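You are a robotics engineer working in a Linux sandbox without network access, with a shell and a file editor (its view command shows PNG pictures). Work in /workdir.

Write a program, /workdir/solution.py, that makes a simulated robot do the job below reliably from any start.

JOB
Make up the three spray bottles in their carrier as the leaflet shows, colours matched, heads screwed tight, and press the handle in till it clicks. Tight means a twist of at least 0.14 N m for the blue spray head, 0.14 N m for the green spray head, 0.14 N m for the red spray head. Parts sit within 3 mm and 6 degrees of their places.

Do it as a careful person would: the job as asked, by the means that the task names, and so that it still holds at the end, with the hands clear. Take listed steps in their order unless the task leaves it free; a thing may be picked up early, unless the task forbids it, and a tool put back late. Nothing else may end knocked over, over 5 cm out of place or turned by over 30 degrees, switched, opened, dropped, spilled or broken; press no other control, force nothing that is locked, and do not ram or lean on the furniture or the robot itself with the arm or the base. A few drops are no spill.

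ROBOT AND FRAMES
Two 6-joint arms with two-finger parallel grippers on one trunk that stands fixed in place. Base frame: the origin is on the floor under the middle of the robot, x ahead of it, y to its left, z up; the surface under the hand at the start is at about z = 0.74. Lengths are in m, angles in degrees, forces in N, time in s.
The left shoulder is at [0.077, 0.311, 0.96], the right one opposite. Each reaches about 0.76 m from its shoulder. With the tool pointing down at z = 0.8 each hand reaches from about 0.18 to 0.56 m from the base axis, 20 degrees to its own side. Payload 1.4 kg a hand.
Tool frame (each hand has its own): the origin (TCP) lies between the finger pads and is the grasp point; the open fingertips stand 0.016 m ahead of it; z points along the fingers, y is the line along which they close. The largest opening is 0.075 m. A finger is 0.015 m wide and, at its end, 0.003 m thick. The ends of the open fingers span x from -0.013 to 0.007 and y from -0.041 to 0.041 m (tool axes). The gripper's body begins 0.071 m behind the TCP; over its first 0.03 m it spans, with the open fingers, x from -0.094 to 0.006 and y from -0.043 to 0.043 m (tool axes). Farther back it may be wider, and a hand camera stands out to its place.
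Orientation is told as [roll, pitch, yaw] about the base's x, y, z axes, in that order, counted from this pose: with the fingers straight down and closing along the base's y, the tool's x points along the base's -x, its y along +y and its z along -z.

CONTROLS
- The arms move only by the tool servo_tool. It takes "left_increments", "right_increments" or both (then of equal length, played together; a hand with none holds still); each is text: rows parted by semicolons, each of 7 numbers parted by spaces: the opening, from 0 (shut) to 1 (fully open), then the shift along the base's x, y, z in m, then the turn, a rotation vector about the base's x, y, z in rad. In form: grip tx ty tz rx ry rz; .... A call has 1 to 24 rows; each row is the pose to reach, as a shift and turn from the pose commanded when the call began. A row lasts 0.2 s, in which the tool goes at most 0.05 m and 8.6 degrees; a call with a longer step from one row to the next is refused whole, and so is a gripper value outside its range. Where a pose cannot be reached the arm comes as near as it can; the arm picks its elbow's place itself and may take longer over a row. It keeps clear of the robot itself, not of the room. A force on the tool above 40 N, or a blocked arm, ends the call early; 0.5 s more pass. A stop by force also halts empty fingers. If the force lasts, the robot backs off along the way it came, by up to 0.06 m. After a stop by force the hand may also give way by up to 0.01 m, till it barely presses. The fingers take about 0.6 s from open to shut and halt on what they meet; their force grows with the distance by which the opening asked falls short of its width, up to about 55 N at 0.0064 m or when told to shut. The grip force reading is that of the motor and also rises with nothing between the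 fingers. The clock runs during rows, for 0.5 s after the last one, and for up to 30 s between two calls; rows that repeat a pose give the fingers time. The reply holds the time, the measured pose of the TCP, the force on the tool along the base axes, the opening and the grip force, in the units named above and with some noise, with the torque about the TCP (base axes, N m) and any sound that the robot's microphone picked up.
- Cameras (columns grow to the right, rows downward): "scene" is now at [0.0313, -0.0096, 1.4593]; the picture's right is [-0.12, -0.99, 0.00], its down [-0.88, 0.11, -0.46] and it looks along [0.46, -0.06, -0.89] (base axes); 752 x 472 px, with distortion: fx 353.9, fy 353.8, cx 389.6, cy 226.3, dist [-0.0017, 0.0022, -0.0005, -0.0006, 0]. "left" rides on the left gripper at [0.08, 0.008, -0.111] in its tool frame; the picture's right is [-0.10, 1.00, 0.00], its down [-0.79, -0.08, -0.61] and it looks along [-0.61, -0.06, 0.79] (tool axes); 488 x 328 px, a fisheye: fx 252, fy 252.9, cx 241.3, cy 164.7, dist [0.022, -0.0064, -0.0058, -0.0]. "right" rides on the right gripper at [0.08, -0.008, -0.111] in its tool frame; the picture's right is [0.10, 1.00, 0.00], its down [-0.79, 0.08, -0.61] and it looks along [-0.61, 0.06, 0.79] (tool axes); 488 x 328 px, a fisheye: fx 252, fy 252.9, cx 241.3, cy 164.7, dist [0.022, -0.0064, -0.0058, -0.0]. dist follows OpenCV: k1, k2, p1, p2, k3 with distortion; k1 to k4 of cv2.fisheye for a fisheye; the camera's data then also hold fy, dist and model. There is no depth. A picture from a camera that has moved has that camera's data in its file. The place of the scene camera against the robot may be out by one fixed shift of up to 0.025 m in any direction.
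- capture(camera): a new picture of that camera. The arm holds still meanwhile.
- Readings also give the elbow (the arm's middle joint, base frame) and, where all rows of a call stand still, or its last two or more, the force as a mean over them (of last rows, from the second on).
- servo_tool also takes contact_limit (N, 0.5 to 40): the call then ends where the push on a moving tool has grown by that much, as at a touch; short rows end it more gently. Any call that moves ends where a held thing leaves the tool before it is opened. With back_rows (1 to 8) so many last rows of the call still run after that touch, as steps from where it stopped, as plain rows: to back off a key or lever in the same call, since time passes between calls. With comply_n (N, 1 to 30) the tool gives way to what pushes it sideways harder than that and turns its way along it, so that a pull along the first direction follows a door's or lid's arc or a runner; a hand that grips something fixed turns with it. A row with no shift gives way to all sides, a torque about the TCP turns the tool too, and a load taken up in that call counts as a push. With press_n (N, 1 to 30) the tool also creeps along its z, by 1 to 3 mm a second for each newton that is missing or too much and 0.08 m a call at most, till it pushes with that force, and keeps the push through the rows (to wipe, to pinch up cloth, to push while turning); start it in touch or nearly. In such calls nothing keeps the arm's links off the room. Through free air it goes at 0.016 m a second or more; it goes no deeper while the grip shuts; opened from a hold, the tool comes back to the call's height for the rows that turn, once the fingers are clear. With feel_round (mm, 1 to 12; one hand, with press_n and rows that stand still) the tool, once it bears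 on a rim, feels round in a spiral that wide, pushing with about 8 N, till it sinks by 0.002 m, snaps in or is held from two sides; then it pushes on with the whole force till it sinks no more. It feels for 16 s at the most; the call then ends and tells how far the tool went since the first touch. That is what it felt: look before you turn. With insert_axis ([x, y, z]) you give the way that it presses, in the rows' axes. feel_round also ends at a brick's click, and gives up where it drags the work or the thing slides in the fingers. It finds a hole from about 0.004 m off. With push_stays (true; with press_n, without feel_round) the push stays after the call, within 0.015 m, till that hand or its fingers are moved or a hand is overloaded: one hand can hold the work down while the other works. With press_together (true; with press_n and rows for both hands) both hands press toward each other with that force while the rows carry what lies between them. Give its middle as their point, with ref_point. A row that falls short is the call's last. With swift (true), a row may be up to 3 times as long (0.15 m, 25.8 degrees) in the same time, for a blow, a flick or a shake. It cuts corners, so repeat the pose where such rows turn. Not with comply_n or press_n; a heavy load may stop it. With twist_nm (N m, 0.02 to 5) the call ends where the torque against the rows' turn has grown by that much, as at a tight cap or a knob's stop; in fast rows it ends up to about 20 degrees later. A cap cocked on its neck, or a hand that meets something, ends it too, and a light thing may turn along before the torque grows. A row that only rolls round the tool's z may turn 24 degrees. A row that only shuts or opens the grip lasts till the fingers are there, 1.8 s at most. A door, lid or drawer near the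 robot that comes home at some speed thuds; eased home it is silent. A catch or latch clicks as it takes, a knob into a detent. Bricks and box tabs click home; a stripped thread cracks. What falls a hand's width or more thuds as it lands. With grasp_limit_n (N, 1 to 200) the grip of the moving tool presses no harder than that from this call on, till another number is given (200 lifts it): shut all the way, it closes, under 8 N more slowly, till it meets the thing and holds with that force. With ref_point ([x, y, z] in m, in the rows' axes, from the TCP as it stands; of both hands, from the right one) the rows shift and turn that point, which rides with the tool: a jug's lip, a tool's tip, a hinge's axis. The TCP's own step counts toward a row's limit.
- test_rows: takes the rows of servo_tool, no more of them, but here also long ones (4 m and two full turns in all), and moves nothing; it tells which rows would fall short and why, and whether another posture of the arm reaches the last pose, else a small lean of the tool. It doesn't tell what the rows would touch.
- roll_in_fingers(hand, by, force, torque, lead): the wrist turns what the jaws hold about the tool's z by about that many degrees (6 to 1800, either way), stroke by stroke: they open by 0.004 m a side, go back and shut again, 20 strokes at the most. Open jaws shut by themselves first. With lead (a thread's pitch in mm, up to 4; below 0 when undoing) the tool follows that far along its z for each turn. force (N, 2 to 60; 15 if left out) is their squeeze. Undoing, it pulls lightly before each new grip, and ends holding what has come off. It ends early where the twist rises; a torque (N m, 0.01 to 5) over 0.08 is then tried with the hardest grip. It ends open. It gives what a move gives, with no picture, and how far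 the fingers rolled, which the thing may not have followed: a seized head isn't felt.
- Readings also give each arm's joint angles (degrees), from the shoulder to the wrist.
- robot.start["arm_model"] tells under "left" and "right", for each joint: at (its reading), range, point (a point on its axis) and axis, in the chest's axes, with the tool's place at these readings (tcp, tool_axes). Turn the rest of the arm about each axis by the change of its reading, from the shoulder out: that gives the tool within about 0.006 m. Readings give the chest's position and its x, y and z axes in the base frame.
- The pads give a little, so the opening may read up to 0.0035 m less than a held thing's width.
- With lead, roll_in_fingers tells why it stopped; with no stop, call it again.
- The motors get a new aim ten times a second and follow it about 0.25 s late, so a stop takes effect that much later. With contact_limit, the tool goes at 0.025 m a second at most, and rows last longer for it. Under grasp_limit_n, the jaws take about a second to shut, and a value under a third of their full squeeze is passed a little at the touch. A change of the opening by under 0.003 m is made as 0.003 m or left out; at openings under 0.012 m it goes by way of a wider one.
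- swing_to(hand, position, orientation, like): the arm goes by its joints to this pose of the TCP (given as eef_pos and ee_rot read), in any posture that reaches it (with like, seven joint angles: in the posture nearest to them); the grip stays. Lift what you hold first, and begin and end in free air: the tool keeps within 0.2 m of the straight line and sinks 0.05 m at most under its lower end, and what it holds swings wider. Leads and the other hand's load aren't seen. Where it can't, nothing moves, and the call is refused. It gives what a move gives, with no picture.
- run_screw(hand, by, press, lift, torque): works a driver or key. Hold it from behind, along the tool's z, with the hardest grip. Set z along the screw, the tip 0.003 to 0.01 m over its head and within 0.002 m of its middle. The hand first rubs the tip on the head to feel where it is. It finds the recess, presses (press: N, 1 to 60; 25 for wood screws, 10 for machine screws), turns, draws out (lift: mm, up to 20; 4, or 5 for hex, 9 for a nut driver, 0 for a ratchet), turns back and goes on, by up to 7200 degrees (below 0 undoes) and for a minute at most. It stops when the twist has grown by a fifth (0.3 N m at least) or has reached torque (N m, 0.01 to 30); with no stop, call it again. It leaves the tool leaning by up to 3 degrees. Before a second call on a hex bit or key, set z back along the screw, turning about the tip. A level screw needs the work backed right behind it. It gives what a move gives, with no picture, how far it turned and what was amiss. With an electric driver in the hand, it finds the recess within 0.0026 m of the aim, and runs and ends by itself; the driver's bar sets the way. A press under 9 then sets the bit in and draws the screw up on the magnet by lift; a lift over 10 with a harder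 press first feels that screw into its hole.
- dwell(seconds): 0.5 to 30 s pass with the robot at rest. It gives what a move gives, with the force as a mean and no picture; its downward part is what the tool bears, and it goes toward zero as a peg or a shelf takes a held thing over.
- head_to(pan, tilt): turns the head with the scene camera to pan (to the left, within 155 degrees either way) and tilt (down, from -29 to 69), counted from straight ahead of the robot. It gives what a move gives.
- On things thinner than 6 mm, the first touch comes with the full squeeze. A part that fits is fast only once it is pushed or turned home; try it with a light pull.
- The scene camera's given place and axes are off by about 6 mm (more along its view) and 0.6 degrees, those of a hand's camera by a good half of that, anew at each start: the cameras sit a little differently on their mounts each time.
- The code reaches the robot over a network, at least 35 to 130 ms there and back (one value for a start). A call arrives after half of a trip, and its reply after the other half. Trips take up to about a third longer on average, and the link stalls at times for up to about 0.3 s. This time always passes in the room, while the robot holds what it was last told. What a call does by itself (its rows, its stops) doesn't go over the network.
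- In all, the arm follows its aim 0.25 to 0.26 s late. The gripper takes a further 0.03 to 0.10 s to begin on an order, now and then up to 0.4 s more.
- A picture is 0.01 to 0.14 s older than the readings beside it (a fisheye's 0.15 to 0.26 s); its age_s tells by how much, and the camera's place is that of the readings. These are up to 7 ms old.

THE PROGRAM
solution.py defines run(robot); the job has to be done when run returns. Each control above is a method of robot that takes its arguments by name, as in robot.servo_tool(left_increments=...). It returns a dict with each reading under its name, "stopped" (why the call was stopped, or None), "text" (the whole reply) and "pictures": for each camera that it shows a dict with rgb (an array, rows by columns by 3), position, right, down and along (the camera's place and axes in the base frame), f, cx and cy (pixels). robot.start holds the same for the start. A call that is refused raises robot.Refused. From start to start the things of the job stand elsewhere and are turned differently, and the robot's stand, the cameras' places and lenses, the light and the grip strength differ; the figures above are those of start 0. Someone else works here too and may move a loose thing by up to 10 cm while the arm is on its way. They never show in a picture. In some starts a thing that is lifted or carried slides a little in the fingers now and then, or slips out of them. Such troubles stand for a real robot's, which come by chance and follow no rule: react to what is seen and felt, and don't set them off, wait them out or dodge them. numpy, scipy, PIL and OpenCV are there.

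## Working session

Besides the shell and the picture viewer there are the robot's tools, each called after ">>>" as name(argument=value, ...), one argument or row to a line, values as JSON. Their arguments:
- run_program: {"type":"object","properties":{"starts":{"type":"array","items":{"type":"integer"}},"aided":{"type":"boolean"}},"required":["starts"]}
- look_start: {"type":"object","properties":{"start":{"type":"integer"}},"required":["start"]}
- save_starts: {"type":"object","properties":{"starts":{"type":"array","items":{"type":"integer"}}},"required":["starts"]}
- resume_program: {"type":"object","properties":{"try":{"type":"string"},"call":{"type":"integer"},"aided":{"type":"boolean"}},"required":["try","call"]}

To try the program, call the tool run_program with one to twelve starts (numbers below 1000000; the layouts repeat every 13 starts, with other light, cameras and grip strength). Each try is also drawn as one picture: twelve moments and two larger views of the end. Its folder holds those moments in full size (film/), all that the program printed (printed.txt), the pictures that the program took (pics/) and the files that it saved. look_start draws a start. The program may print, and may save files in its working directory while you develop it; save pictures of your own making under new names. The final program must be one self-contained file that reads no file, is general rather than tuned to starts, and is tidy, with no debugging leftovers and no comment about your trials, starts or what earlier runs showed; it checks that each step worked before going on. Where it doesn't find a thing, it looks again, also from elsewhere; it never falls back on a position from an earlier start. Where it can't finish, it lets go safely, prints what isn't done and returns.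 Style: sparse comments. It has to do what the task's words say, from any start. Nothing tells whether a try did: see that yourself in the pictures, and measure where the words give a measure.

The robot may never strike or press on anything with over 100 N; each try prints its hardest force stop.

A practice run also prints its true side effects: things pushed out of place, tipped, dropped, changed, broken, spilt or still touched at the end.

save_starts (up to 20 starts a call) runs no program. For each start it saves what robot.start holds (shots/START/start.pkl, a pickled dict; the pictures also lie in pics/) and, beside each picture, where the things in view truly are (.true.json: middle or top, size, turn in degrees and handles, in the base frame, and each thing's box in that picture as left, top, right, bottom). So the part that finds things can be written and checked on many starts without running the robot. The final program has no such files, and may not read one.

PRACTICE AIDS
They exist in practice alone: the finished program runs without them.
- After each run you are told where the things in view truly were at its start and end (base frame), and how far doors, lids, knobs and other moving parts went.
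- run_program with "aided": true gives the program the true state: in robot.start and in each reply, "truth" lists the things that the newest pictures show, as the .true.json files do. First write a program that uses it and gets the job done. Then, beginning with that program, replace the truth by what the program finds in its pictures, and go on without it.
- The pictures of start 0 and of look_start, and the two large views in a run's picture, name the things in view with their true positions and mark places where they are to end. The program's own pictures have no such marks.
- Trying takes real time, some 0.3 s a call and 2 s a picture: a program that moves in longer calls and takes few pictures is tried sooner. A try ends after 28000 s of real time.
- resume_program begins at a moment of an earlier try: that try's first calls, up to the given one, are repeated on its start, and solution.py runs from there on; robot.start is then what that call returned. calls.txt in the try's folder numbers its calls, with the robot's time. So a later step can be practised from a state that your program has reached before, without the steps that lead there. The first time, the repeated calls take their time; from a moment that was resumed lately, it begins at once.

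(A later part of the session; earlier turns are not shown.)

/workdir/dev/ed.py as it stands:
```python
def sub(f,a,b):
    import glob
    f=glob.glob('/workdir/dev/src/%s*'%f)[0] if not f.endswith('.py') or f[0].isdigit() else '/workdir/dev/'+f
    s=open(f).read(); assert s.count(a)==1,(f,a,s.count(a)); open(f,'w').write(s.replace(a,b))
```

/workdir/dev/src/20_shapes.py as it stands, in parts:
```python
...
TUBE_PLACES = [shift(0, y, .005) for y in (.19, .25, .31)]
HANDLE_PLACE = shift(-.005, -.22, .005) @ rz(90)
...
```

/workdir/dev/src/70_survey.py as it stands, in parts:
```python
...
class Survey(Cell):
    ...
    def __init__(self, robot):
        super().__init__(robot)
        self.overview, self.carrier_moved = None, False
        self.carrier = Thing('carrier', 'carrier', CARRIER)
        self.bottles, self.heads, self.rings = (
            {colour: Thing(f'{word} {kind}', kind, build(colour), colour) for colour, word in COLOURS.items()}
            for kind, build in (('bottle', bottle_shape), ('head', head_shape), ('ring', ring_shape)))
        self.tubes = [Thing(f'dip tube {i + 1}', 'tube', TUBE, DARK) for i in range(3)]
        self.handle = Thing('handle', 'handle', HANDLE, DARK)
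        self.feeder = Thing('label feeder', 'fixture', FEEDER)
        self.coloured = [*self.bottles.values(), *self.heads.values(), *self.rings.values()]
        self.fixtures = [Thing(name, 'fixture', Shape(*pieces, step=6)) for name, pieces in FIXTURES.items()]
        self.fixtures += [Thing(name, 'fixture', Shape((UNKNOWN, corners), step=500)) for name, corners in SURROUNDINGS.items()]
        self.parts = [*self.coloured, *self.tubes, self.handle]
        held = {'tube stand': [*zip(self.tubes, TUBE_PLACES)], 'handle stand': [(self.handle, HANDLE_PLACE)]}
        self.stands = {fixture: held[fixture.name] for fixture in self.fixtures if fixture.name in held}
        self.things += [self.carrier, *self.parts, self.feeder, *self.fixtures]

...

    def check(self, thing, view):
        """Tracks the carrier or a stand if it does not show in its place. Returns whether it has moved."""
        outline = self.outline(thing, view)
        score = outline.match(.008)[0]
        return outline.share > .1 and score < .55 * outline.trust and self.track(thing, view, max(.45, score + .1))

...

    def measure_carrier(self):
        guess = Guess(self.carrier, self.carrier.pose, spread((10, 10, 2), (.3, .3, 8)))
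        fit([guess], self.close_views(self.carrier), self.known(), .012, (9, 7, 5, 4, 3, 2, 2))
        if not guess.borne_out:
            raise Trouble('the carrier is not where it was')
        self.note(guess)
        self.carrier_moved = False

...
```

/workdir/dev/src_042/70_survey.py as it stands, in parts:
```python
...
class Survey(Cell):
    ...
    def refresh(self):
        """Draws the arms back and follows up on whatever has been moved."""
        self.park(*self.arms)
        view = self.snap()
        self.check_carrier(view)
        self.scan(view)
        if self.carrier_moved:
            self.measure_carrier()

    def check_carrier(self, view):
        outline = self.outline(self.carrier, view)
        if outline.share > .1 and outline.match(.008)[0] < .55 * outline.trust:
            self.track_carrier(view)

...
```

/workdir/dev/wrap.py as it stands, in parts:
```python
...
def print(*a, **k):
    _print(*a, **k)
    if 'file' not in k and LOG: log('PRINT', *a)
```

```bash
cd /workdir/dev; grep -n "stands\|self\.fill\|self\.check(\|self\.track(" src/*.py; cat src/80_handling.py src/90_job.py
```

```text
src/40_vision.py:25:    """A picture, the pose of its camera, and what of the robot stands in it."""
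src/40_vision.py:183:        """Whether what shows of the thing, be it little, stands in the pictures."""
src/40_vision.py:449:    """The bench's frame, found by the outlines of its board and stands."""
src/70_survey.py:29:        self.stands = {fixture: held[fixture.name] for fixture in self.fixtures if fixture.name in held}
src/70_survey.py:69:        for stand in self.stands:
src/70_survey.py:70:            self.fill(stand)
src/70_survey.py:74:        for thing, place in self.stands[stand]:
src/70_survey.py:136:        solid = self.resting(guess.thing, self.carrier, *self.carrier.load, *self.stands)
src/70_survey.py:156:        self.check(self.carrier, view)
src/70_survey.py:157:        for stand in self.stands:
src/70_survey.py:158:            if self.check(stand, view):
src/70_survey.py:159:                self.fill(stand)
src/70_survey.py:168:        return outline.share > .1 and score < .55 * outline.trust and self.track(thing, view, max(.45, score + .1))
src/90_job.py:148:        self.track(self.carrier, self.snap())
src/90_job.py:193:        """Notes that a part which was let go stands upright in the carrier again."""
src/90_job.py:307:        self.check(self.carrier, self.snap())


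# ---------------------------------------------------------------- taking and placing

GRIP_FORCES = {'bottle': 25, 'ring': 18, 'tube': 20, 'head': 40, 'handle': 45}
# For each kind: its seated height in the frame of what takes it; and over that, the heights at which it
# hovers, may first touch and is let go.
SEATS = {'bottle': (0, .052, .035, .0005), 'ring': (.105, .04, .028, .007), 'tube': (.011, .135, .122, .0015),
         'head': (.123, .037, .0125, -.001), 'handle': (.011, .045, .029, .004)}
PECKS = [(0, 0), *((radius * math.cos(a * DEG), radius * math.sin(a * DEG))
                   for radius, angles in ((1, (0, 120, 240, 60, 180, 300)), (1.8, (30, 150, 270, 90, 210, 330))) for a in angles)]


def seat_pose(thing, seat):
    return seat.pose @ (WELLS[thing.colour] if thing.kind == 'bottle' else shift(z=SEATS[thing.kind][0]))


def turned_like(place, pose):
    """The pose at a place, with the turn about z and the side up that another pose has."""
    local = inv(place) @ pose
    return place @ rz(bearing(local[:3, 0])) @ (np.eye(4) if local[2, 2] > 0 else OTHER_FACE)


class Handling(Survey):
    """Takes parts, passes them on and sets them in their places."""

    def __init__(self, robot):
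        super().__init__(robot)
        self.failed = []

    def grudges(self, thing, arm):
        """Extra cost of the grasps that are like those that have failed on a part where it is."""
        poses = GRASPS[thing.kind].poses
        return sum(2.0 * (norm(poses[:, :3, 2] - grip[:3, 2]) < .3) for was, place, by, grip in self.failed
                   if was is thing and by is arm and (self.holder(thing) or norm(place - thing.centre) < .015))

    def held_guess(self, arm, pitch=0):
        tool = arm.pose
        return Guess(arm.held, tool @ ry(pitch) @ arm.hold, spread((3, .6, 3), (3, 7, 3)), tool)

    def seat_guess(self, seat):
        sigma = spread((6, 6, 2), (.3, .3, 3)) if seat is self.carrier else spread((4, 4, 2), (1.5, 1.5, .5))
        return Guess(seat, seat.pose, sigma)

    def measure_hold(self, arm, views, seat=None):
        """Finds how a part sits in the fingers, and with it where its seat is."""
        best = None
        for pitch in (0, -18, 18, -40, 40):
            guesses = [self.held_guess(arm, pitch)] + ([self.seat_guess(seat)] if seat else [])
            fit(guesses, views, self.known(), .006 if best is None else .015, (7, 5, 4, 3, 2, 2, 2))
            if best is None or guesses[0].score > best[0].score + .03:
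                best = guesses
            if best[0].score > .65:
                break
        for guess in best:
            if not guess.borne_out:
                raise Trouble(f'the {guess.thing.name} is not seen where it should be')
        for guess in best:
            self.note(guess)

    def confirm(self, arm, thing, views):
        """Looks once more at a part that the hand is about to take."""
        sigma = spread((2.5, 2.5, 1.2), (.5, .5, 6)) if thing.seat else spread(2.5, 1.5)
        view = self.snap(arm)
        outline = self.outline(thing, view)
        if outline.share > .3 and outline.match(.007)[0] < .3 * outline.trust:
            raise Trouble(f'the {thing.name} has moved')
        for earlier in views:
            earlier.noise = OTHER_VIEW_NOISE
        guess = fit([Guess(thing, thing.pose, sigma, shift(*thing.centre))], [view, *views], self.known(), .005)[0]
        self.note(guess)

    def close_in(self, arm, thing, index, views=(), force=None, upright=False):
        """Brings a hand round a part and shuts it."""
        grasps = GRASPS[thing.kind]

        def grip():
            return (turned_like(shift(*thing.pose[:3, 3]), thing.pose) if upright else thing.pose) @ grasps.poses[index]

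        self.failed.append((thing, thing.centre, arm, grasps.poses[index]))
        self.go(arm, arm.solve(grip() @ APPROACH[-1]), grasps.opening[index])
        self.confirm(arm, thing, views)
        self.settle(arm, grip() @ APPROACH[-1], tolerance=.003)
        touched = self.slide(arm, grip(), contact_limit=9)
        held_up = norm((arm.pose - grip())[:3, 3]) > (.004 if touched else .008)
        if not held_up:
            if not touched:
                self.settle(arm, grip(), tolerance=.001)
            self.set_jaws(arm, 0, force or GRIP_FORCES[thing.kind])
        if held_up or not -.005 < arm.opening - grasps.width[index] < .004:
            self.let_go(arm, grasps.opening[index])
            raise Trouble(f'the {arm.side} hand did not get hold of the {thing.name}')
        self.failed.pop()
        giver = self.holder(thing)
        if giver:
            giver.held = None
        arm.held, arm.grasp, arm.mishaps = thing, index, 0
        arm.hold = shift(y=-(inv(arm.pose) @ grip())[1, 3]) @ inv(arm.pose) @ grip() @ inv(grasps.closed[index])

    def let_go(self, arm, opening=None):
        opening, tool = opening or GRASPS[arm.held.kind].opening[arm.grasp], arm.pose
        arm.held = None
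        self.set_jaws(arm, opening)
        self.withdraw(arm, tool)

    def pick(self, arm, thing, index, views):
        self.park(self.other(arm))
        self.close_in(arm, thing, index, views)
        thing.rested.append(thing.pose)
        stop = self.slide(arm, shift(z=LIFTS[thing.kind]) @ arm.pose, rest=4)
        if stop:
            raise Trouble(f'the {thing.name} could not be lifted: {stop}')
        self.measure_hold(arm, [self.snap(arm)])

    def drag(self, arm, thing, tool, pull, views):
        grip, thing.drags = inv(thing.pose) @ tool, thing.drags + 1
        self.park(self.other(arm))
        self.set_jaws(arm, 0)
        self.go(arm, arm.solve(shift(z=.04) @ tool), 0)
        self.confirm(arm, thing, views)
        tool = thing.pose @ grip
        self.settle(arm, shift(z=.02) @ tool, tolerance=.001)
        self.slide(arm, tool, contact_limit=5)
        self.slide(arm, shift(*pull - [0, 0, .004]) @ tool, contact_limit=8)
        thing.pose = shift(*(arm.pose - tool)[:2, 3] * .8) @ thing.pose
        self.slide(arm, shift(z=.04) @ arm.pose)

    def observe(self, arm, points, count, skipped, avoid=()):
        """Views of a held part from its own hand and from the other one."""
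        views = []
        for _ in range(count):
            views += filter(None, [self.look(self.other(arm), points, views, skipped, avoid)])
        for view in views:
            view.noise = OTHER_VIEW_NOISE
        return [self.snap(arm), *views]

    def hand_over(self, giver, tool, index):
        thing, taker, width = giver.held, self.other(giver), giver.opening
        self.park(taker)
        self.go(giver, giver.solve(tool))
        views = self.observe(giver, marks(thing), 1, [thing])
        self.measure_hold(giver, views)
        grasps = GRASPS[thing.kind]
        if rate(taker, (thing.pose @ grasps.poses[index] @ APPROACH)[None], grasps.opening[index], self.resting())[0] == np.inf:
            return
        self.close_in(taker, thing, index, views)
        self.let_go(giver, min(width + .014, FULL_OPENING))
        self.park(giver)
        self.measure_hold(taker, [self.snap(taker)])

    def put_down(self, arm, path):
        self.park(self.other(arm))
        self.go(arm, arm.solve(path[0] @ inv(arm.hold)))
        with suppress(Trouble):
            self.measure_hold(arm, [self.snap(arm)])
        self.slide(arm, shift(z=.008) @ path[-1] @ inv(arm.hold), contact_limit=10)
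        self.slide(arm, shift(z=-.002) @ path[-1] @ inv(arm.hold), contact_limit=4)
        self.let_go(arm)

    def insert(self, arm, seat, path):
        """Lines a held part up over its seat and lowers it in."""
        thing = arm.held
        _, hover, touch, last = SEATS[thing.kind]

        def at(height, aside=(0, 0)):
            return turned_like(seat_pose(thing, seat) @ shift(*aside, height), path[-1])

        def height():
            return (inv(at(0)) @ thing.pose)[2, 3] * np.sign(path[-1][2, 2])

        def bring(pose, tolerance):
            self.settle(arm, pose @ inv(arm.hold), pose[:3, 3], tolerance)

        self.park(self.other(arm))
        self.go(arm, arm.solve(path[0] @ inv(arm.hold)))
        bring(at(hover), .002)
        self.heard = ''
        tools = arm.solve(at(last) @ inv(arm.hold) @ APPROACH[[0, 2]])
        avoid = [arm.balls(q, arm.opening + .015) for q in tools if np.isfinite(q).all()]
        points = apply(at(0), box((-.008, .008), (-.008, .008), (touch + .003, hover + .006)))
        for _ in range(3):
            self.measure_hold(arm, self.observe(arm, points, 2, [thing, *seat.riders * (seat.kind == 'bottle')], avoid), seat)
            miss = twist_of(inv(at(hover)) @ thing.pose)
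            if norm(miss[:2]) < .006 and norm(miss[3:5]) < 4 * DEG:
                break
            bring(at(hover), .001)
        for peck in PECKS[:13 if thing.kind == 'handle' or arm.mishaps else 4]:
            aside = np.array(peck) * (.0008 if thing.kind == 'handle' else .0015)
            bring(at(touch + .004, aside), .0005)
            self.slide(arm, at(touch - .007, aside) @ inv(arm.hold), .15, contact_limit=6)
            if height() < touch - .0035:
                self.slide(arm, at(last) @ inv(arm.hold), .3, contact_limit=7)
                if height() < last + .005:
                    return
            self.slide(arm, at(touch + .006, aside) @ inv(arm.hold))
        bring(at(hover), .002)
        raise Trouble(f'the {thing.name} does not go in')

    def check_seated(self, thing, seat, views):
        """Whether a part that was let go sits in its place; if so it rides with its seat from now on."""
        place = turned_like(seat_pose(thing, seat), thing.pose)
        trials = [fit([Guess(thing, pose, spread(4, (5, 5, 5 if thing.kind in ('head', 'handle') else .5))), self.seat_guess(seat)],
                      views, self.known(), .004) for pose in (place, thing.pose)]
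        guess, under = max(trials, key=lambda trial: trial[0].score)
        if not guess.borne_out:
            return False
        if under.borne_out:
            self.note(under)
        self.note(guess)
        miss = twist_of(inv(turned_like(seat_pose(thing, seat), thing.pose)) @ thing.pose)
        if norm(miss[:2]) > .005 or not -.009 < miss[2] < .004 or norm(miss[3:5]) > 7 * DEG:
            return False
        thing.seat = seat
        seat.riders.append(thing)
        return True


# ---------------------------------------------------------------- the job

TIGHT = .14
THREAD_TURN, THREAD_PITCH, THREAD_DROP = 550, .004, .006
LIGHT_PUSH, FIRM_PUSH = 6, 27
# How far from a shoulder a place may be for easy work, for turning a head, for placing a part and for grasping one.
EASY_REACH, TURNING_REACH, PLACING_REACH, GRASPING_REACH = .47, .54, .63, .68
TRAILING = .17  # the length of pull over which the carrier swings in behind a bottle


class Job(Handling):
    last_arm = None

    def entries(self, thing, seat):
        """Poses of a part on its way in, for each turn in which it may go in, and a cost for each."""
        _, hover, _, last = SEATS[thing.kind]
        ways = shift(z=[hover, (hover + last) / 2, last])[None]
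        if thing.kind == 'handle':
            gaps = np.array([30, 150, 270]) * DEG
            sides = np.r_[shift(.11 * np.cos(gaps), .11 * np.sin(gaps), hover), shift(z=[.19])]
            ways = np.concatenate([sides[:, None], ways.repeat(4, 0)], 1)
        turns = STATIONS['ring'] if thing.kind == 'ring' else SPINS
        paths = (seat_pose(thing, seat) @ ways[:, None] @ turns[:, None]).reshape(-1, *ways.shape[1:])
        near = self.resting(thing, seat, self.carrier, *seat.riders * (seat.kind == 'bottle'))
        near = [t for t in near if t.name not in FLOORS]
        paths = paths[clearance(moved(paths, skin_balls(thing)), near).min(1) > .003]
        if thing.kind == 'handle':
            return paths, abs(wrap(2 * (bearing(paths[:, -1, :3, 0]) - bearing(seat.pose[:3, 0])))) / 200
        if thing.kind == 'head':
            outward = bearing((self.carrier.pose @ WELLS[thing.colour] - self.carrier.pose)[:3, 3])
            return paths, (bearing(paths[:, -1, :3, 0]) - outward - THREAD_TURN - 35) % 360 / 300
        return paths, np.zeros(len(paths))

    def plan_pick(self, thing, seat, improvising=()):
        for arm in improvising:
            GRASPS[thing.kind].improvise(arm, thing, self.resting(thing))
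        plan = Plan(self, thing, *self.entries(thing, seat))
        for deep in (False, True):
            cost, arm, index = plan.pick(thing.pose, deep)
            if cost < np.inf:
                return partial(self.pick, arm, thing, index)
        return None

    def plan_drag(self, thing, beyond, tries):
        arm = min(self.arms, key=lambda arm: norm(thing.centre - arm.base))
        low = thing.centre[2] < BOARD_TOP + .035
        if low and thing.drags < tries and norm((thing.centre - arm.base)[:2]) > beyond:
            cost, *details = best_hook(arm, thing, self.resting(thing), self.bench)
            if cost < np.inf:
                return partial(self.drag, arm, thing, *details)
        return None

    def fetch(self, thing, seat, views):
        """Picks a part up or, if no grasp gets at it, draws it nearer."""
        step = (self.plan_pick(thing, seat) or self.plan_drag(thing, GRASPING_REACH, 3)
                or self.plan_pick(thing, seat, self.arms) or self.plan_drag(thing, 0, 6))
        if not step:
            raise NoWay(f'the {thing.name} is out of reach')
        step(views)

    def advance(self, thing, seat):
        """One step that brings a part nearer to its seat."""
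        arm = self.holder(thing)
        if arm is None:
            self.refresh()
            place = seat_pose(thing, seat)
            fallen_in = [turned_like(place, pose) for pose in thing.lost[:1] if norm((pose - place)[:2, 3]) < .02]
< truncated lines 301-341 >
...ttle, way in product((t for t in carrier.riders if t.kind == 'bottle'), range(90, 271, 10)):
            pulls = np.arange(0, .27, .015)[:, None] * rz(way)[:3, 0]
            moves = self.towed(bottle.pose[:3, 3], pulls)
            room = clearance(moved(moves, body), split_floors(fixed)[1], .06)
            depth = (inv(self.bench) @ moves @ carrier.pose)[:, 0, 3]
            clear = np.cumprod((room > min(.012, room[0] - .002)) & (depth > min(-.17, depth[0] - .002)))
            gain = self.reach(carrier.pose) - np.maximum(self.reach(moves @ carrier.pose), EASY_REACH)
            cost = np.where(clear * gain > .02, norm(pulls) * 8 - gain * 100 - room * 40, np.inf)
            options += [(cost[i], bottle, pulls[i], moves[i]) for i in cheapest(cost, 1)]
        best, takings = NO_WAY, {}
        for (cost, bottle, pull, move), arm in product(sorted(options, key=lambda option: option[0])[:16], self.arms):
            if cost < best[0] and not arm.held:
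                tools = (bottle.pose @ grasps.poses)[:, None] @ APPROACH
                if (arm, bottle) not in takings:
                    takings[arm, bottle] = rate(arm, tools, grasps.opening, self.resting(bottle)) + self.grudges(bottle, arm)
                able = cheapest(takings[arm, bottle], 150)
                arrived = [Thing(t.name, t.kind, t.shape, pose=move @ t.pose) for t in (carrier, *carrier.load)
                           if t not in (bottle, *bottle.load)]
                ways = shift(*np.outer(pull, np.linspace(0, 1, 6))) @ tools[able, :1]
                total = cost + takings[arm, bottle][able] + np.maximum(
                    rate(arm, ways, grasps.opening[able], fixed),
                    rate(arm, shift(*pull) @ tools[able], grasps.opening[able], fixed + arrived))
                best = best_of(best, *((total[i], arm, bottle, able[i], pull) for i in cheapest(total, 1)))
        return best[1:] if best[0] < np.inf else None

    def haul(self, arm, bottle, index, pull):
        self.park(self.other(arm))
        self.close_in(arm, bottle, index)
        before, start = bottle.pose, arm.pose
        try:
            self.slide(arm, shift(*pull + [0, 0, .001]) @ start, contact_limit=14)
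        finally:
            bottle.pose = before
            self.carrier.move(self.towed(before[:3, 3], (arm.pose - start)[:3, 3] * [1, 1, 0]) @ self.carrier.pose)
            bottle.move(turned_like(bottle.pose, before))
            self.carrier_moved = True
            self.let_go(arm)
        self.park(arm)
        self.track(self.carrier, self.snap())
        self.measure_carrier()

    def plan_stroke(self, thing, angle, tilt_cost):
        """The (cost, arm, grasp, angle) of the best stroke toward turning an upright part by an angle."""
        grasps, best = GRASPS[thing.kind], NO_WAY
        obstacles, pose = self.resting(thing), turned_like(shift(*thing.pose[:3, 3]), thing.pose)
        angles = np.sign(angle) * np.unique(np.minimum(np.arange(0, 201, 10), abs(angle)))
        for arm in self.arms:
            able = np.flatnonzero(grasps.firm)
            cost = rate(arm, (pose @ grasps.poses[able])[:, None] @ APPROACH, grasps.opening[able], obstacles)
            toll = grasps.cost + tilt_cost * (1 + grasps.poses[:, 2, 2]) + self.grudges(thing, arm) + (arm is not self.last_arm)
            for turned in angles[1:] if angle else angles:
                able, cost = able[np.isfinite(cost)], cost[np.isfinite(cost)]
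                tools = (pose @ rz(turned) @ shift(z=-.002) @ grasps.poses[able])[:, None] @ APPROACH[[0, 2]]
                cost = np.maximum(cost, rate(arm, tools, grasps.opening[able], obstacles))
                if len(able):
                    total = cost + toll[able] - abs(turned) / 30 - 2 * (turned == angle)
                    best = best_of(best, (total.min(), arm, able[total.argmin()], turned))
        if best[0] == np.inf:
            raise NoWay(f'no hand can turn the {thing.name}')
        return best

    def stroke(self, arm, angle, force, **options):
        """Turns the held part about its upright axis while pressing it down. Returns whether the twist stopped it."""
        thing, tool, rest = arm.held, arm.pose, arm.q
        axis, point = shift(*thing.pose[:3, 3]), arm.hold[:3, 3]
        angles = np.linspace(0, angle, 2 + int(abs(angle) / 4))
        path = arm.solve(axis @ shift(z=angles / 360 * THREAD_PITCH * (thing.kind == 'head')) @ rz(angles) @ inv(axis) @ tool)
        if not (arm.freedom(path) > -1.5).all():
            raise Trouble(f'the {arm.side} hand cannot turn that far')
        stop = None
        for share in (.5, 1) if force > 10 else ():
            stop = stop or self.follow(arm, np.array([rest, rest]), rest=1, push=(force * share, point))
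        stop = stop or self.follow(arm, path, .6, 3, push=(force, point) if force else None, **options)
        if force:
            self.follow(arm, np.array([arm.q if stop else path[-1]] * 2), push=(1, point))
        return 'torque' in (stop or '')

    def regrip(self, arm, thing, index):
        self.park(self.other(arm))
        self.close_in(arm, thing, index, force=200, upright=True)
        self.last_arm = arm

    def stand_up(self, thing, height):
        """Notes that a part which was let go stands upright in the carrier again."""
        place = self.carrier.pose @ (WELLS[thing.colour] if thing.kind == 'head' else np.eye(4))
        thing.pose = turned_like(place @ shift(z=height), thing.pose)

    def inspect(self, thing):
        """Measures a seated part, its seat and the carrier in two close views. Returns its pose over its seat."""
        chain = [self.carrier] + [thing.seat] * (thing.seat is not self.carrier)
        views, best = self.close_views(thing, thing.seat), None
        for angle in sorted(range(-160, 181, 20), key=abs):
            guesses = [*map(self.seat_guess, chain), Guess(thing, thing.pose @ rz(angle), spread(4, (3, 3, 8)))]
            fit(guesses, views, self.known(), .008)
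            if best is None or guesses[-1].score > best[-1].score + .05:
                best = guesses
            if best[-1].score > .62:
                break
        if not any(guess.borne_out for guess in best[:-1]):
            raise Trouble('the carrier is not seen in its place')
        if not best[-1].borne_out:
            thing.lose()
            raise Trouble(f'the {thing.name} has left its place')
        for guess in best:
            if guess.borne_out:
                self.note(guess)
        return inv(seat_pose(thing, thing.seat)) @ thing.pose

    def turn_head(self, head, angle, force, **options):
        """One stroke on a head toward an angle. Returns whether the twist stopped it."""
        _, arm, index, angle = self.plan_stroke(head, angle, 3 if force > LIGHT_PUSH else 1)
        self.regrip(arm, head, index)
        before = bearing(head.pose[:3, 0])
        stalled = self.stroke(arm, angle, force, **options)
        head.turned -= angle + wrap(bearing(head.pose[:3, 0]) - before - angle)
        self.let_go(arm)
        self.stand_up(head, SEATS['head'][0] - THREAD_DROP * min(1, head.turned / THREAD_TURN))
        return stalled

    def screw_on(self, head):
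        """One stroke toward a tight head. It counts as tight when it is down and has twice stood more than the twist asked."""
        left = THREAD_TURN - head.turned
        if left > 110:
            self.turn_head(head, 40 - left, LIGHT_PUSH)
            return
        if head.stalls < 2:
            force, twist = (FIRM_PUSH, TIGHT + .11) if left > -130 else (FIRM_PUSH + 6, TIGHT + .04)
            head.stalls = head.stalls + 1 if self.turn_head(head, -max(left, 0) - 45, force, twist_nm=twist) else 0
        if head.stalls >= 2 or left < -130:
            risen = self.inspect(head)[2, 3] + THREAD_DROP
            head.tight = head.stalls >= 2 and risen < .0027
            if risen >= .0027:
                head.turned, head.stalls = THREAD_TURN * (1 - min(1, risen / THREAD_DROP)), 0
                self.turn_head(head, 60, LIGHT_PUSH)
                raise Trouble(f'the {head.name} has not gone down its thread')

    def off_outward(self, head):
        """How far a head has to turn clockwise for its nozzle to point outward; a little too far counts as below 0."""
        outward = bearing((self.carrier.pose @ WELLS[head.colour] - self.carrier.pose)[:3, 3])
        return (bearing(head.pose[:3, 0]) - outward + 25) % 360 - 25

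    def point_outward(self, head):
        """One stroke that turns a tight head together with its bottle."""
        left = self.off_outward(head)
        self.turn_head(head, -left, 0, twist_nm=TIGHT if left > 0 else TIGHT / 2)
        if abs(self.off_outward(head)) < 4:
            self.inspect(head)

    def off_square(self):
        return wrap(2 * (bearing(self.carrier.pose[:3, 0]) - bearing(self.handle.pose[:3, 0]))) / 2

    def press_handle(self):
        """Turns the handle's bar toward the way that the leaflet shows and, once it is there, presses it home."""
        left = self.off_square()
        _, arm, index, angle = self.plan_stroke(self.handle, left, 2)
        self.regrip(arm, self.handle, index)
        self.stroke(arm, angle + wrap(2 * (self.off_square() - left)) / 2, 0)
        if angle == left:
            rest, point = np.array([arm.q] * 2), apply(arm.hold, np.array([0, 0, .21]))[0]
            for force in (8, 14, 20, 26, 32, 37):
                stop = self.follow(arm, rest, rest=3, push=(force, point))
                self.handle.tight = 'snap' in self.heard
                if stop or self.handle.tight:
                    break
            self.follow(arm, np.array([arm.q] * 2) if stop else rest, push=(1, point))
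        self.let_go(arm)
        self.stand_up(self.handle, SEATS['handle'][0])
        if angle == left and not self.handle.tight:
            raise Trouble('the handle did not click')

    def next_step(self, thing, seat):
        """The step that a part needs next, or None once it is done."""
        fastened = thing.kind in ('head', 'handle')
        if not thing.seat:
            step = partial(self.advance, thing, seat)
        elif fastened and not thing.tight:
            step = partial(self.screw_on, thing) if thing.kind == 'head' else self.press_handle
        elif thing.kind == 'head' and abs(self.off_outward(thing)) > 4:
            step = partial(self.point_outward, thing)
        else:
            return None
        if self.reach(self.carrier.pose) > (TURNING_REACH if fastened else PLACING_REACH):
            plan = self.plan_haul()
            if plan:
                return partial(self.haul, *plan)
        return step

    def recover(self):
        """Takes stock after a step has failed."""
        self.call('dwell', seconds=.5)
        for arm in self.arms:
            if arm.held and arm.held.seat:
                self.let_go(arm)
            elif arm.held and arm.opening < max(.003, GRASPS[arm.held.kind].width[arm.grasp] - .005):
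                arm.held.lose()
                arm.held = None
            arm.mishaps += 1
        self.check(self.carrier, self.snap())
        for arm in self.arms:
            if arm.held and arm.mishaps > 2:
                with suppress(NoWay):
                    self.set_down(arm)
        self.refresh()

    def persist(self, next_step, thing=None, doubtful=False):
        """Takes steps till there is none left, and takes stock after each one that fails."""
        patience = 8
        for _ in range(60):
            try:
                if doubtful:
                    self.recover()
                    if thing and thing.seat and thing.kind in ('head', 'handle'):
                        self.inspect(thing)
                    doubtful = False
                step = next_step()
                if step is None:
                    return
                step()
            except (Trouble, ValueError) as trouble:
                doubtful, patience = True, patience - (4 if isinstance(trouble, NoWay) else 1)
                if patience <= 0:
                    raise Trouble(trouble)
                print(f'Trying again: {trouble}.')
        raise Trouble('it took too many steps')

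    def complete(self, thing, seat):
        self.persist(partial(self.next_step, thing, seat), thing, doubtful=thing.seat is not None)

    def fit_tube(self, bottle):
        tube = min(self.tubes, key=lambda tube: (tube.seat is not bottle, tube.seat is not None, len(tube.lost)))
        self.complete(tube, bottle)
        bottle.shape = bottle_shape(bottle.colour, with_tube=True)

    def far_first(self, arm):
        return sorted(COLOURS, key=lambda colour: -norm((self.carrier.pose @ WELLS[colour])[:3, 3] - arm.base))

    def stages(self):
        """The leaflet's steps in their order, each as tasks whose order is free; then a last check."""
        left, right = self.arms
        yield [partial(self.complete, self.bottles[colour], self.carrier) for colour in self.far_first(left)]
        yield [partial(self.complete, self.rings[colour], self.bottles[colour]) for colour in self.far_first(left)]
        yield [partial(self.fit_tube, self.bottles[colour]) for colour in self.far_first(left)]
        heads = [partial(self.complete, self.heads[colour], self.bottles[colour]) for colour in self.far_first(right)]
        yield heads
        yield [partial(self.complete, self.handle, self.carrier)]
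        yield heads

    def make_up(self):
        for tasks in self.stages():
            tasks, spare = list(tasks), len(tasks) + 1
            while tasks:
                task = tasks.pop(0)
                try:
                    task()
                except Trouble as trouble:
                    if not spare:
                        raise
                    print(f'Left for later: {trouble}.')
                    tasks, spare = tasks + [task], spare - 1
                    self.free_hands()

    def free_hands(self):
        """Sets down whatever is held and draws the arms back."""
        def next_step():
            steps = [partial(self.set_down, arm) for arm in self.arms if arm.held]
            steps += [partial(self.park, arm) for arm in self.arms if travel(arm.q, PARK) > 8]
            return steps[0] if steps else None

        self.persist(next_step, doubtful=any(arm.held for arm in self.arms))

    def undone(self):
        return ([f'the {part.name} is not in its place' for part in self.parts if not part.seat]
                + [f'the {part.name} is not fast' for part in (*self.heads.values(), self.handle) if part.seat and not part.tight])


def run(robot):
    job = Job(robot)
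    try:
        job.prepare()
        try:
            job.make_up()
        finally:
            job.free_hands()
    except Trouble as trouble:
        print(f'Stopped: {trouble}.')
    undone = job.undone()
    print('Not done: ' + '; '.join(undone) + '.' if undone else 'Done.')
```

```bash
cd /workdir/dev; cat > /tmp/e.py <<'EOF'
from ed import sub
sub('70', """        held = {'tube stand': [*zip(self.tubes, TUBE_PLACES)], 'handle stand': [(self.handle, HANDLE_PLACE)]}
        self.stands = {fixture: held[fixture.name] for fixture in self.fixtures if fixture.name in held}
""", """        self.stands = [fixture for fixture in self.fixtures if fixture.name.endswith('stand')]
""")
sub('70', """        for stand in self.stands:
            self.fill(stand)

    def fill(self, stand):
        \"\"\"Notes that a stand holds those of its parts that have never been taken.\"\"\"
        for thing, place in self.stands[stand]:
            if not thing.rested:
                thing.pose = stand.pose @ place
""", """        for rod, place in zip([*self.tubes, self.handle], [*TUBE_PLACES, HANDLE_PLACE]):
            rod.pose = self.bench @ place
""")
sub('70', """        self.check(self.carrier, view)
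        for stand in self.stands:
            if self.check(stand, view):
                self.fill(stand)
""", """        self.check_carrier(view)
""")
old = open('src/70_survey.py').read()
a = old.index("    def check(self, thing, view):")
b = old.index("    def measure_carrier(self):")
print(old[a:b])
o42 = open('src_042/70_survey.py').read()
print(o42[o42.index("    def check_carrier"):o42.index("    def measure_carrier(self):")])
EOF
PYTHONPATH=. python /tmp/e.py; grep -n "FIXTURES" -A12 src/20_shapes.py | head -60
```

```text
    def check(self, thing, view):
        """Tracks the carrier or a stand if it does not show in its place. Returns whether it has moved."""
        outline = self.outline(thing, view)
        score = outline.match(.008)[0]
        return outline.share > .1 and score < .55 * outline.trust and self.track(thing, view, max(.45, score + .1))

    def track(self, thing, view, least=.45):
        middle, old, found, guesses = thing.centre, thing.pose, [], []
        for turn in shift(*middle) @ rz(np.arange(-60, 61, 10)) @ shift(*-middle):
            score, offset = Outline(view, thing.shape, turn @ old, [(t.shape, turn @ t.pose) for t in thing.load]).match(.12)
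            place = on_level(view, view.pixels(middle[None])[0] + offset, middle[2])
            found.append((score, shift(*(place - middle)) @ turn @ old))
        for _, pose in sorted(found, key=lambda item: -item[0])[:4]:
            thing.move(pose)
            guess = Guess(thing, pose, spread((20, 20, 1), (.1, .1, 8)), shift(*thing.centre))
            guesses += fit([guess], [view], self.known(), .012, (7, 5, 4, 3, 2, 2))
        best = max(guesses, key=lambda guess: guess.score)
        thing.move(best.pose if best.score > least else old)
        has_moved = norm(thing.centre - middle) > .008 or abs(bearing((inv(old) @ thing.pose)[:3, 0])) > 8
        self.carrier_moved |= has_moved and thing is self.carrier
        return has_moved


    def check_carrier(self, view):
        outline = self.outline(self.carrier, view)
        if outline.share > .1 and outline.match(.008)[0] < .55 * outline.trust:
            self.track_carrier(view)

    def track_carrier(self, view):
        carrier, found = self.carrier, []
        middle = carrier.centre
        for yaw in range(-60, 61, 10):
            pose = carrier.pose @ rz(yaw)
            riders = [(t.shape, pose @ inv(carrier.pose) @ t.pose) for t in carrier.load]
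            score, offset = Outline(view, CARRIER, pose, riders).match(.12)
            found.append((score, shift(*(on_level(view, view.pixels(middle[None])[0] + offset, middle[2]) - middle)) @ pose))
        old, guesses = carrier.pose, []
        for _, pose in sorted(found, key=lambda item: -item[0])[:4]:
            carrier.move(pose)
            guesses += fit([Guess(carrier, pose, spread((20, 20, 1), (.1, .1, 8)))], [view], self.known(), .012, (7, 5, 4, 3, 2, 2))
        best = max(guesses, key=lambda guess: guess.score)
        carrier.move(best.pose if best.score > .45 else old)
        self.carrier_moved |= norm(twist_of(inv(old) @ carrier.pose) / spread(8, 8)) > 1


117:FIXTURES = {
118-    'board': [(BEIGE, box((-260, 260), (-390, 390), (-9, 0)))],
119-    'tube stand': [(WHITE, box((-25, 25), (165, 340), (0, 45)))],
120-    'handle stand': [(WHITE, box((-49, 41), (-265, -175), (0, 30)))],
121-    'rack': [(WHITE, box((-185, -115), (-365, -145), (0, 8)))]
122-    + [(WHITE, lathe((10.5, 8), (10.5, 20), at=(-150, y), sides=12)) for y in (-330, -255, -180)],
123-    'leaflet': [(UNKNOWN, slab((68, 0, 420), (165, 266, 420), (175, 266, 420), (200, 0, 420)) + [0, 30, 0])]}
124-FEEDER = Shape((DARK, box((-39, 69), (-60, 60), (-9, 66))), (WHITE, box((-66, 25), (-38, 38), (66, 67))), step=6)
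125:BENCH = Shape(*(piece for pieces in FIXTURES.values() for piece in pieces), step=6)
126-SURROUNDINGS = {
127-    'table': box((-1000, 1000), (-1500, 1500), (-200, -9)),
128-    'wall': box((350, 900), (-1500, 1500), (-9, 900)),
129-    'cloth': lathe((80, -9), (80, -3), (50, 30), at=(30, -520), sides=8),
130-    'left clutter': box((-250, 200), (620, 1500), (-9, 60)),
131-    'right clutter': box((-250, 200), (-1500, -620), (-9, 60)),
132-    'left leaflet': slab((60, 0, 800), (160, 300, 800), (300, 300, 800), (300, 0, 800)) + [0, 1080, 0],
133-    'right leaflet': slab((60, 0, 800), (160, 300, 800), (300, 300, 800), (300, 0, 800)) - [0, 1080, 0]}
134-FLOORS = ('board', 'table')
135-TUBE_PLACES = [shift(0, y, .005) for y in (.19, .25, .31)]
136-HANDLE_PLACE = shift(-.005, -.22, .005) @ rz(90)
137-FEEDER_PLACE = shift(.04, .5)
```

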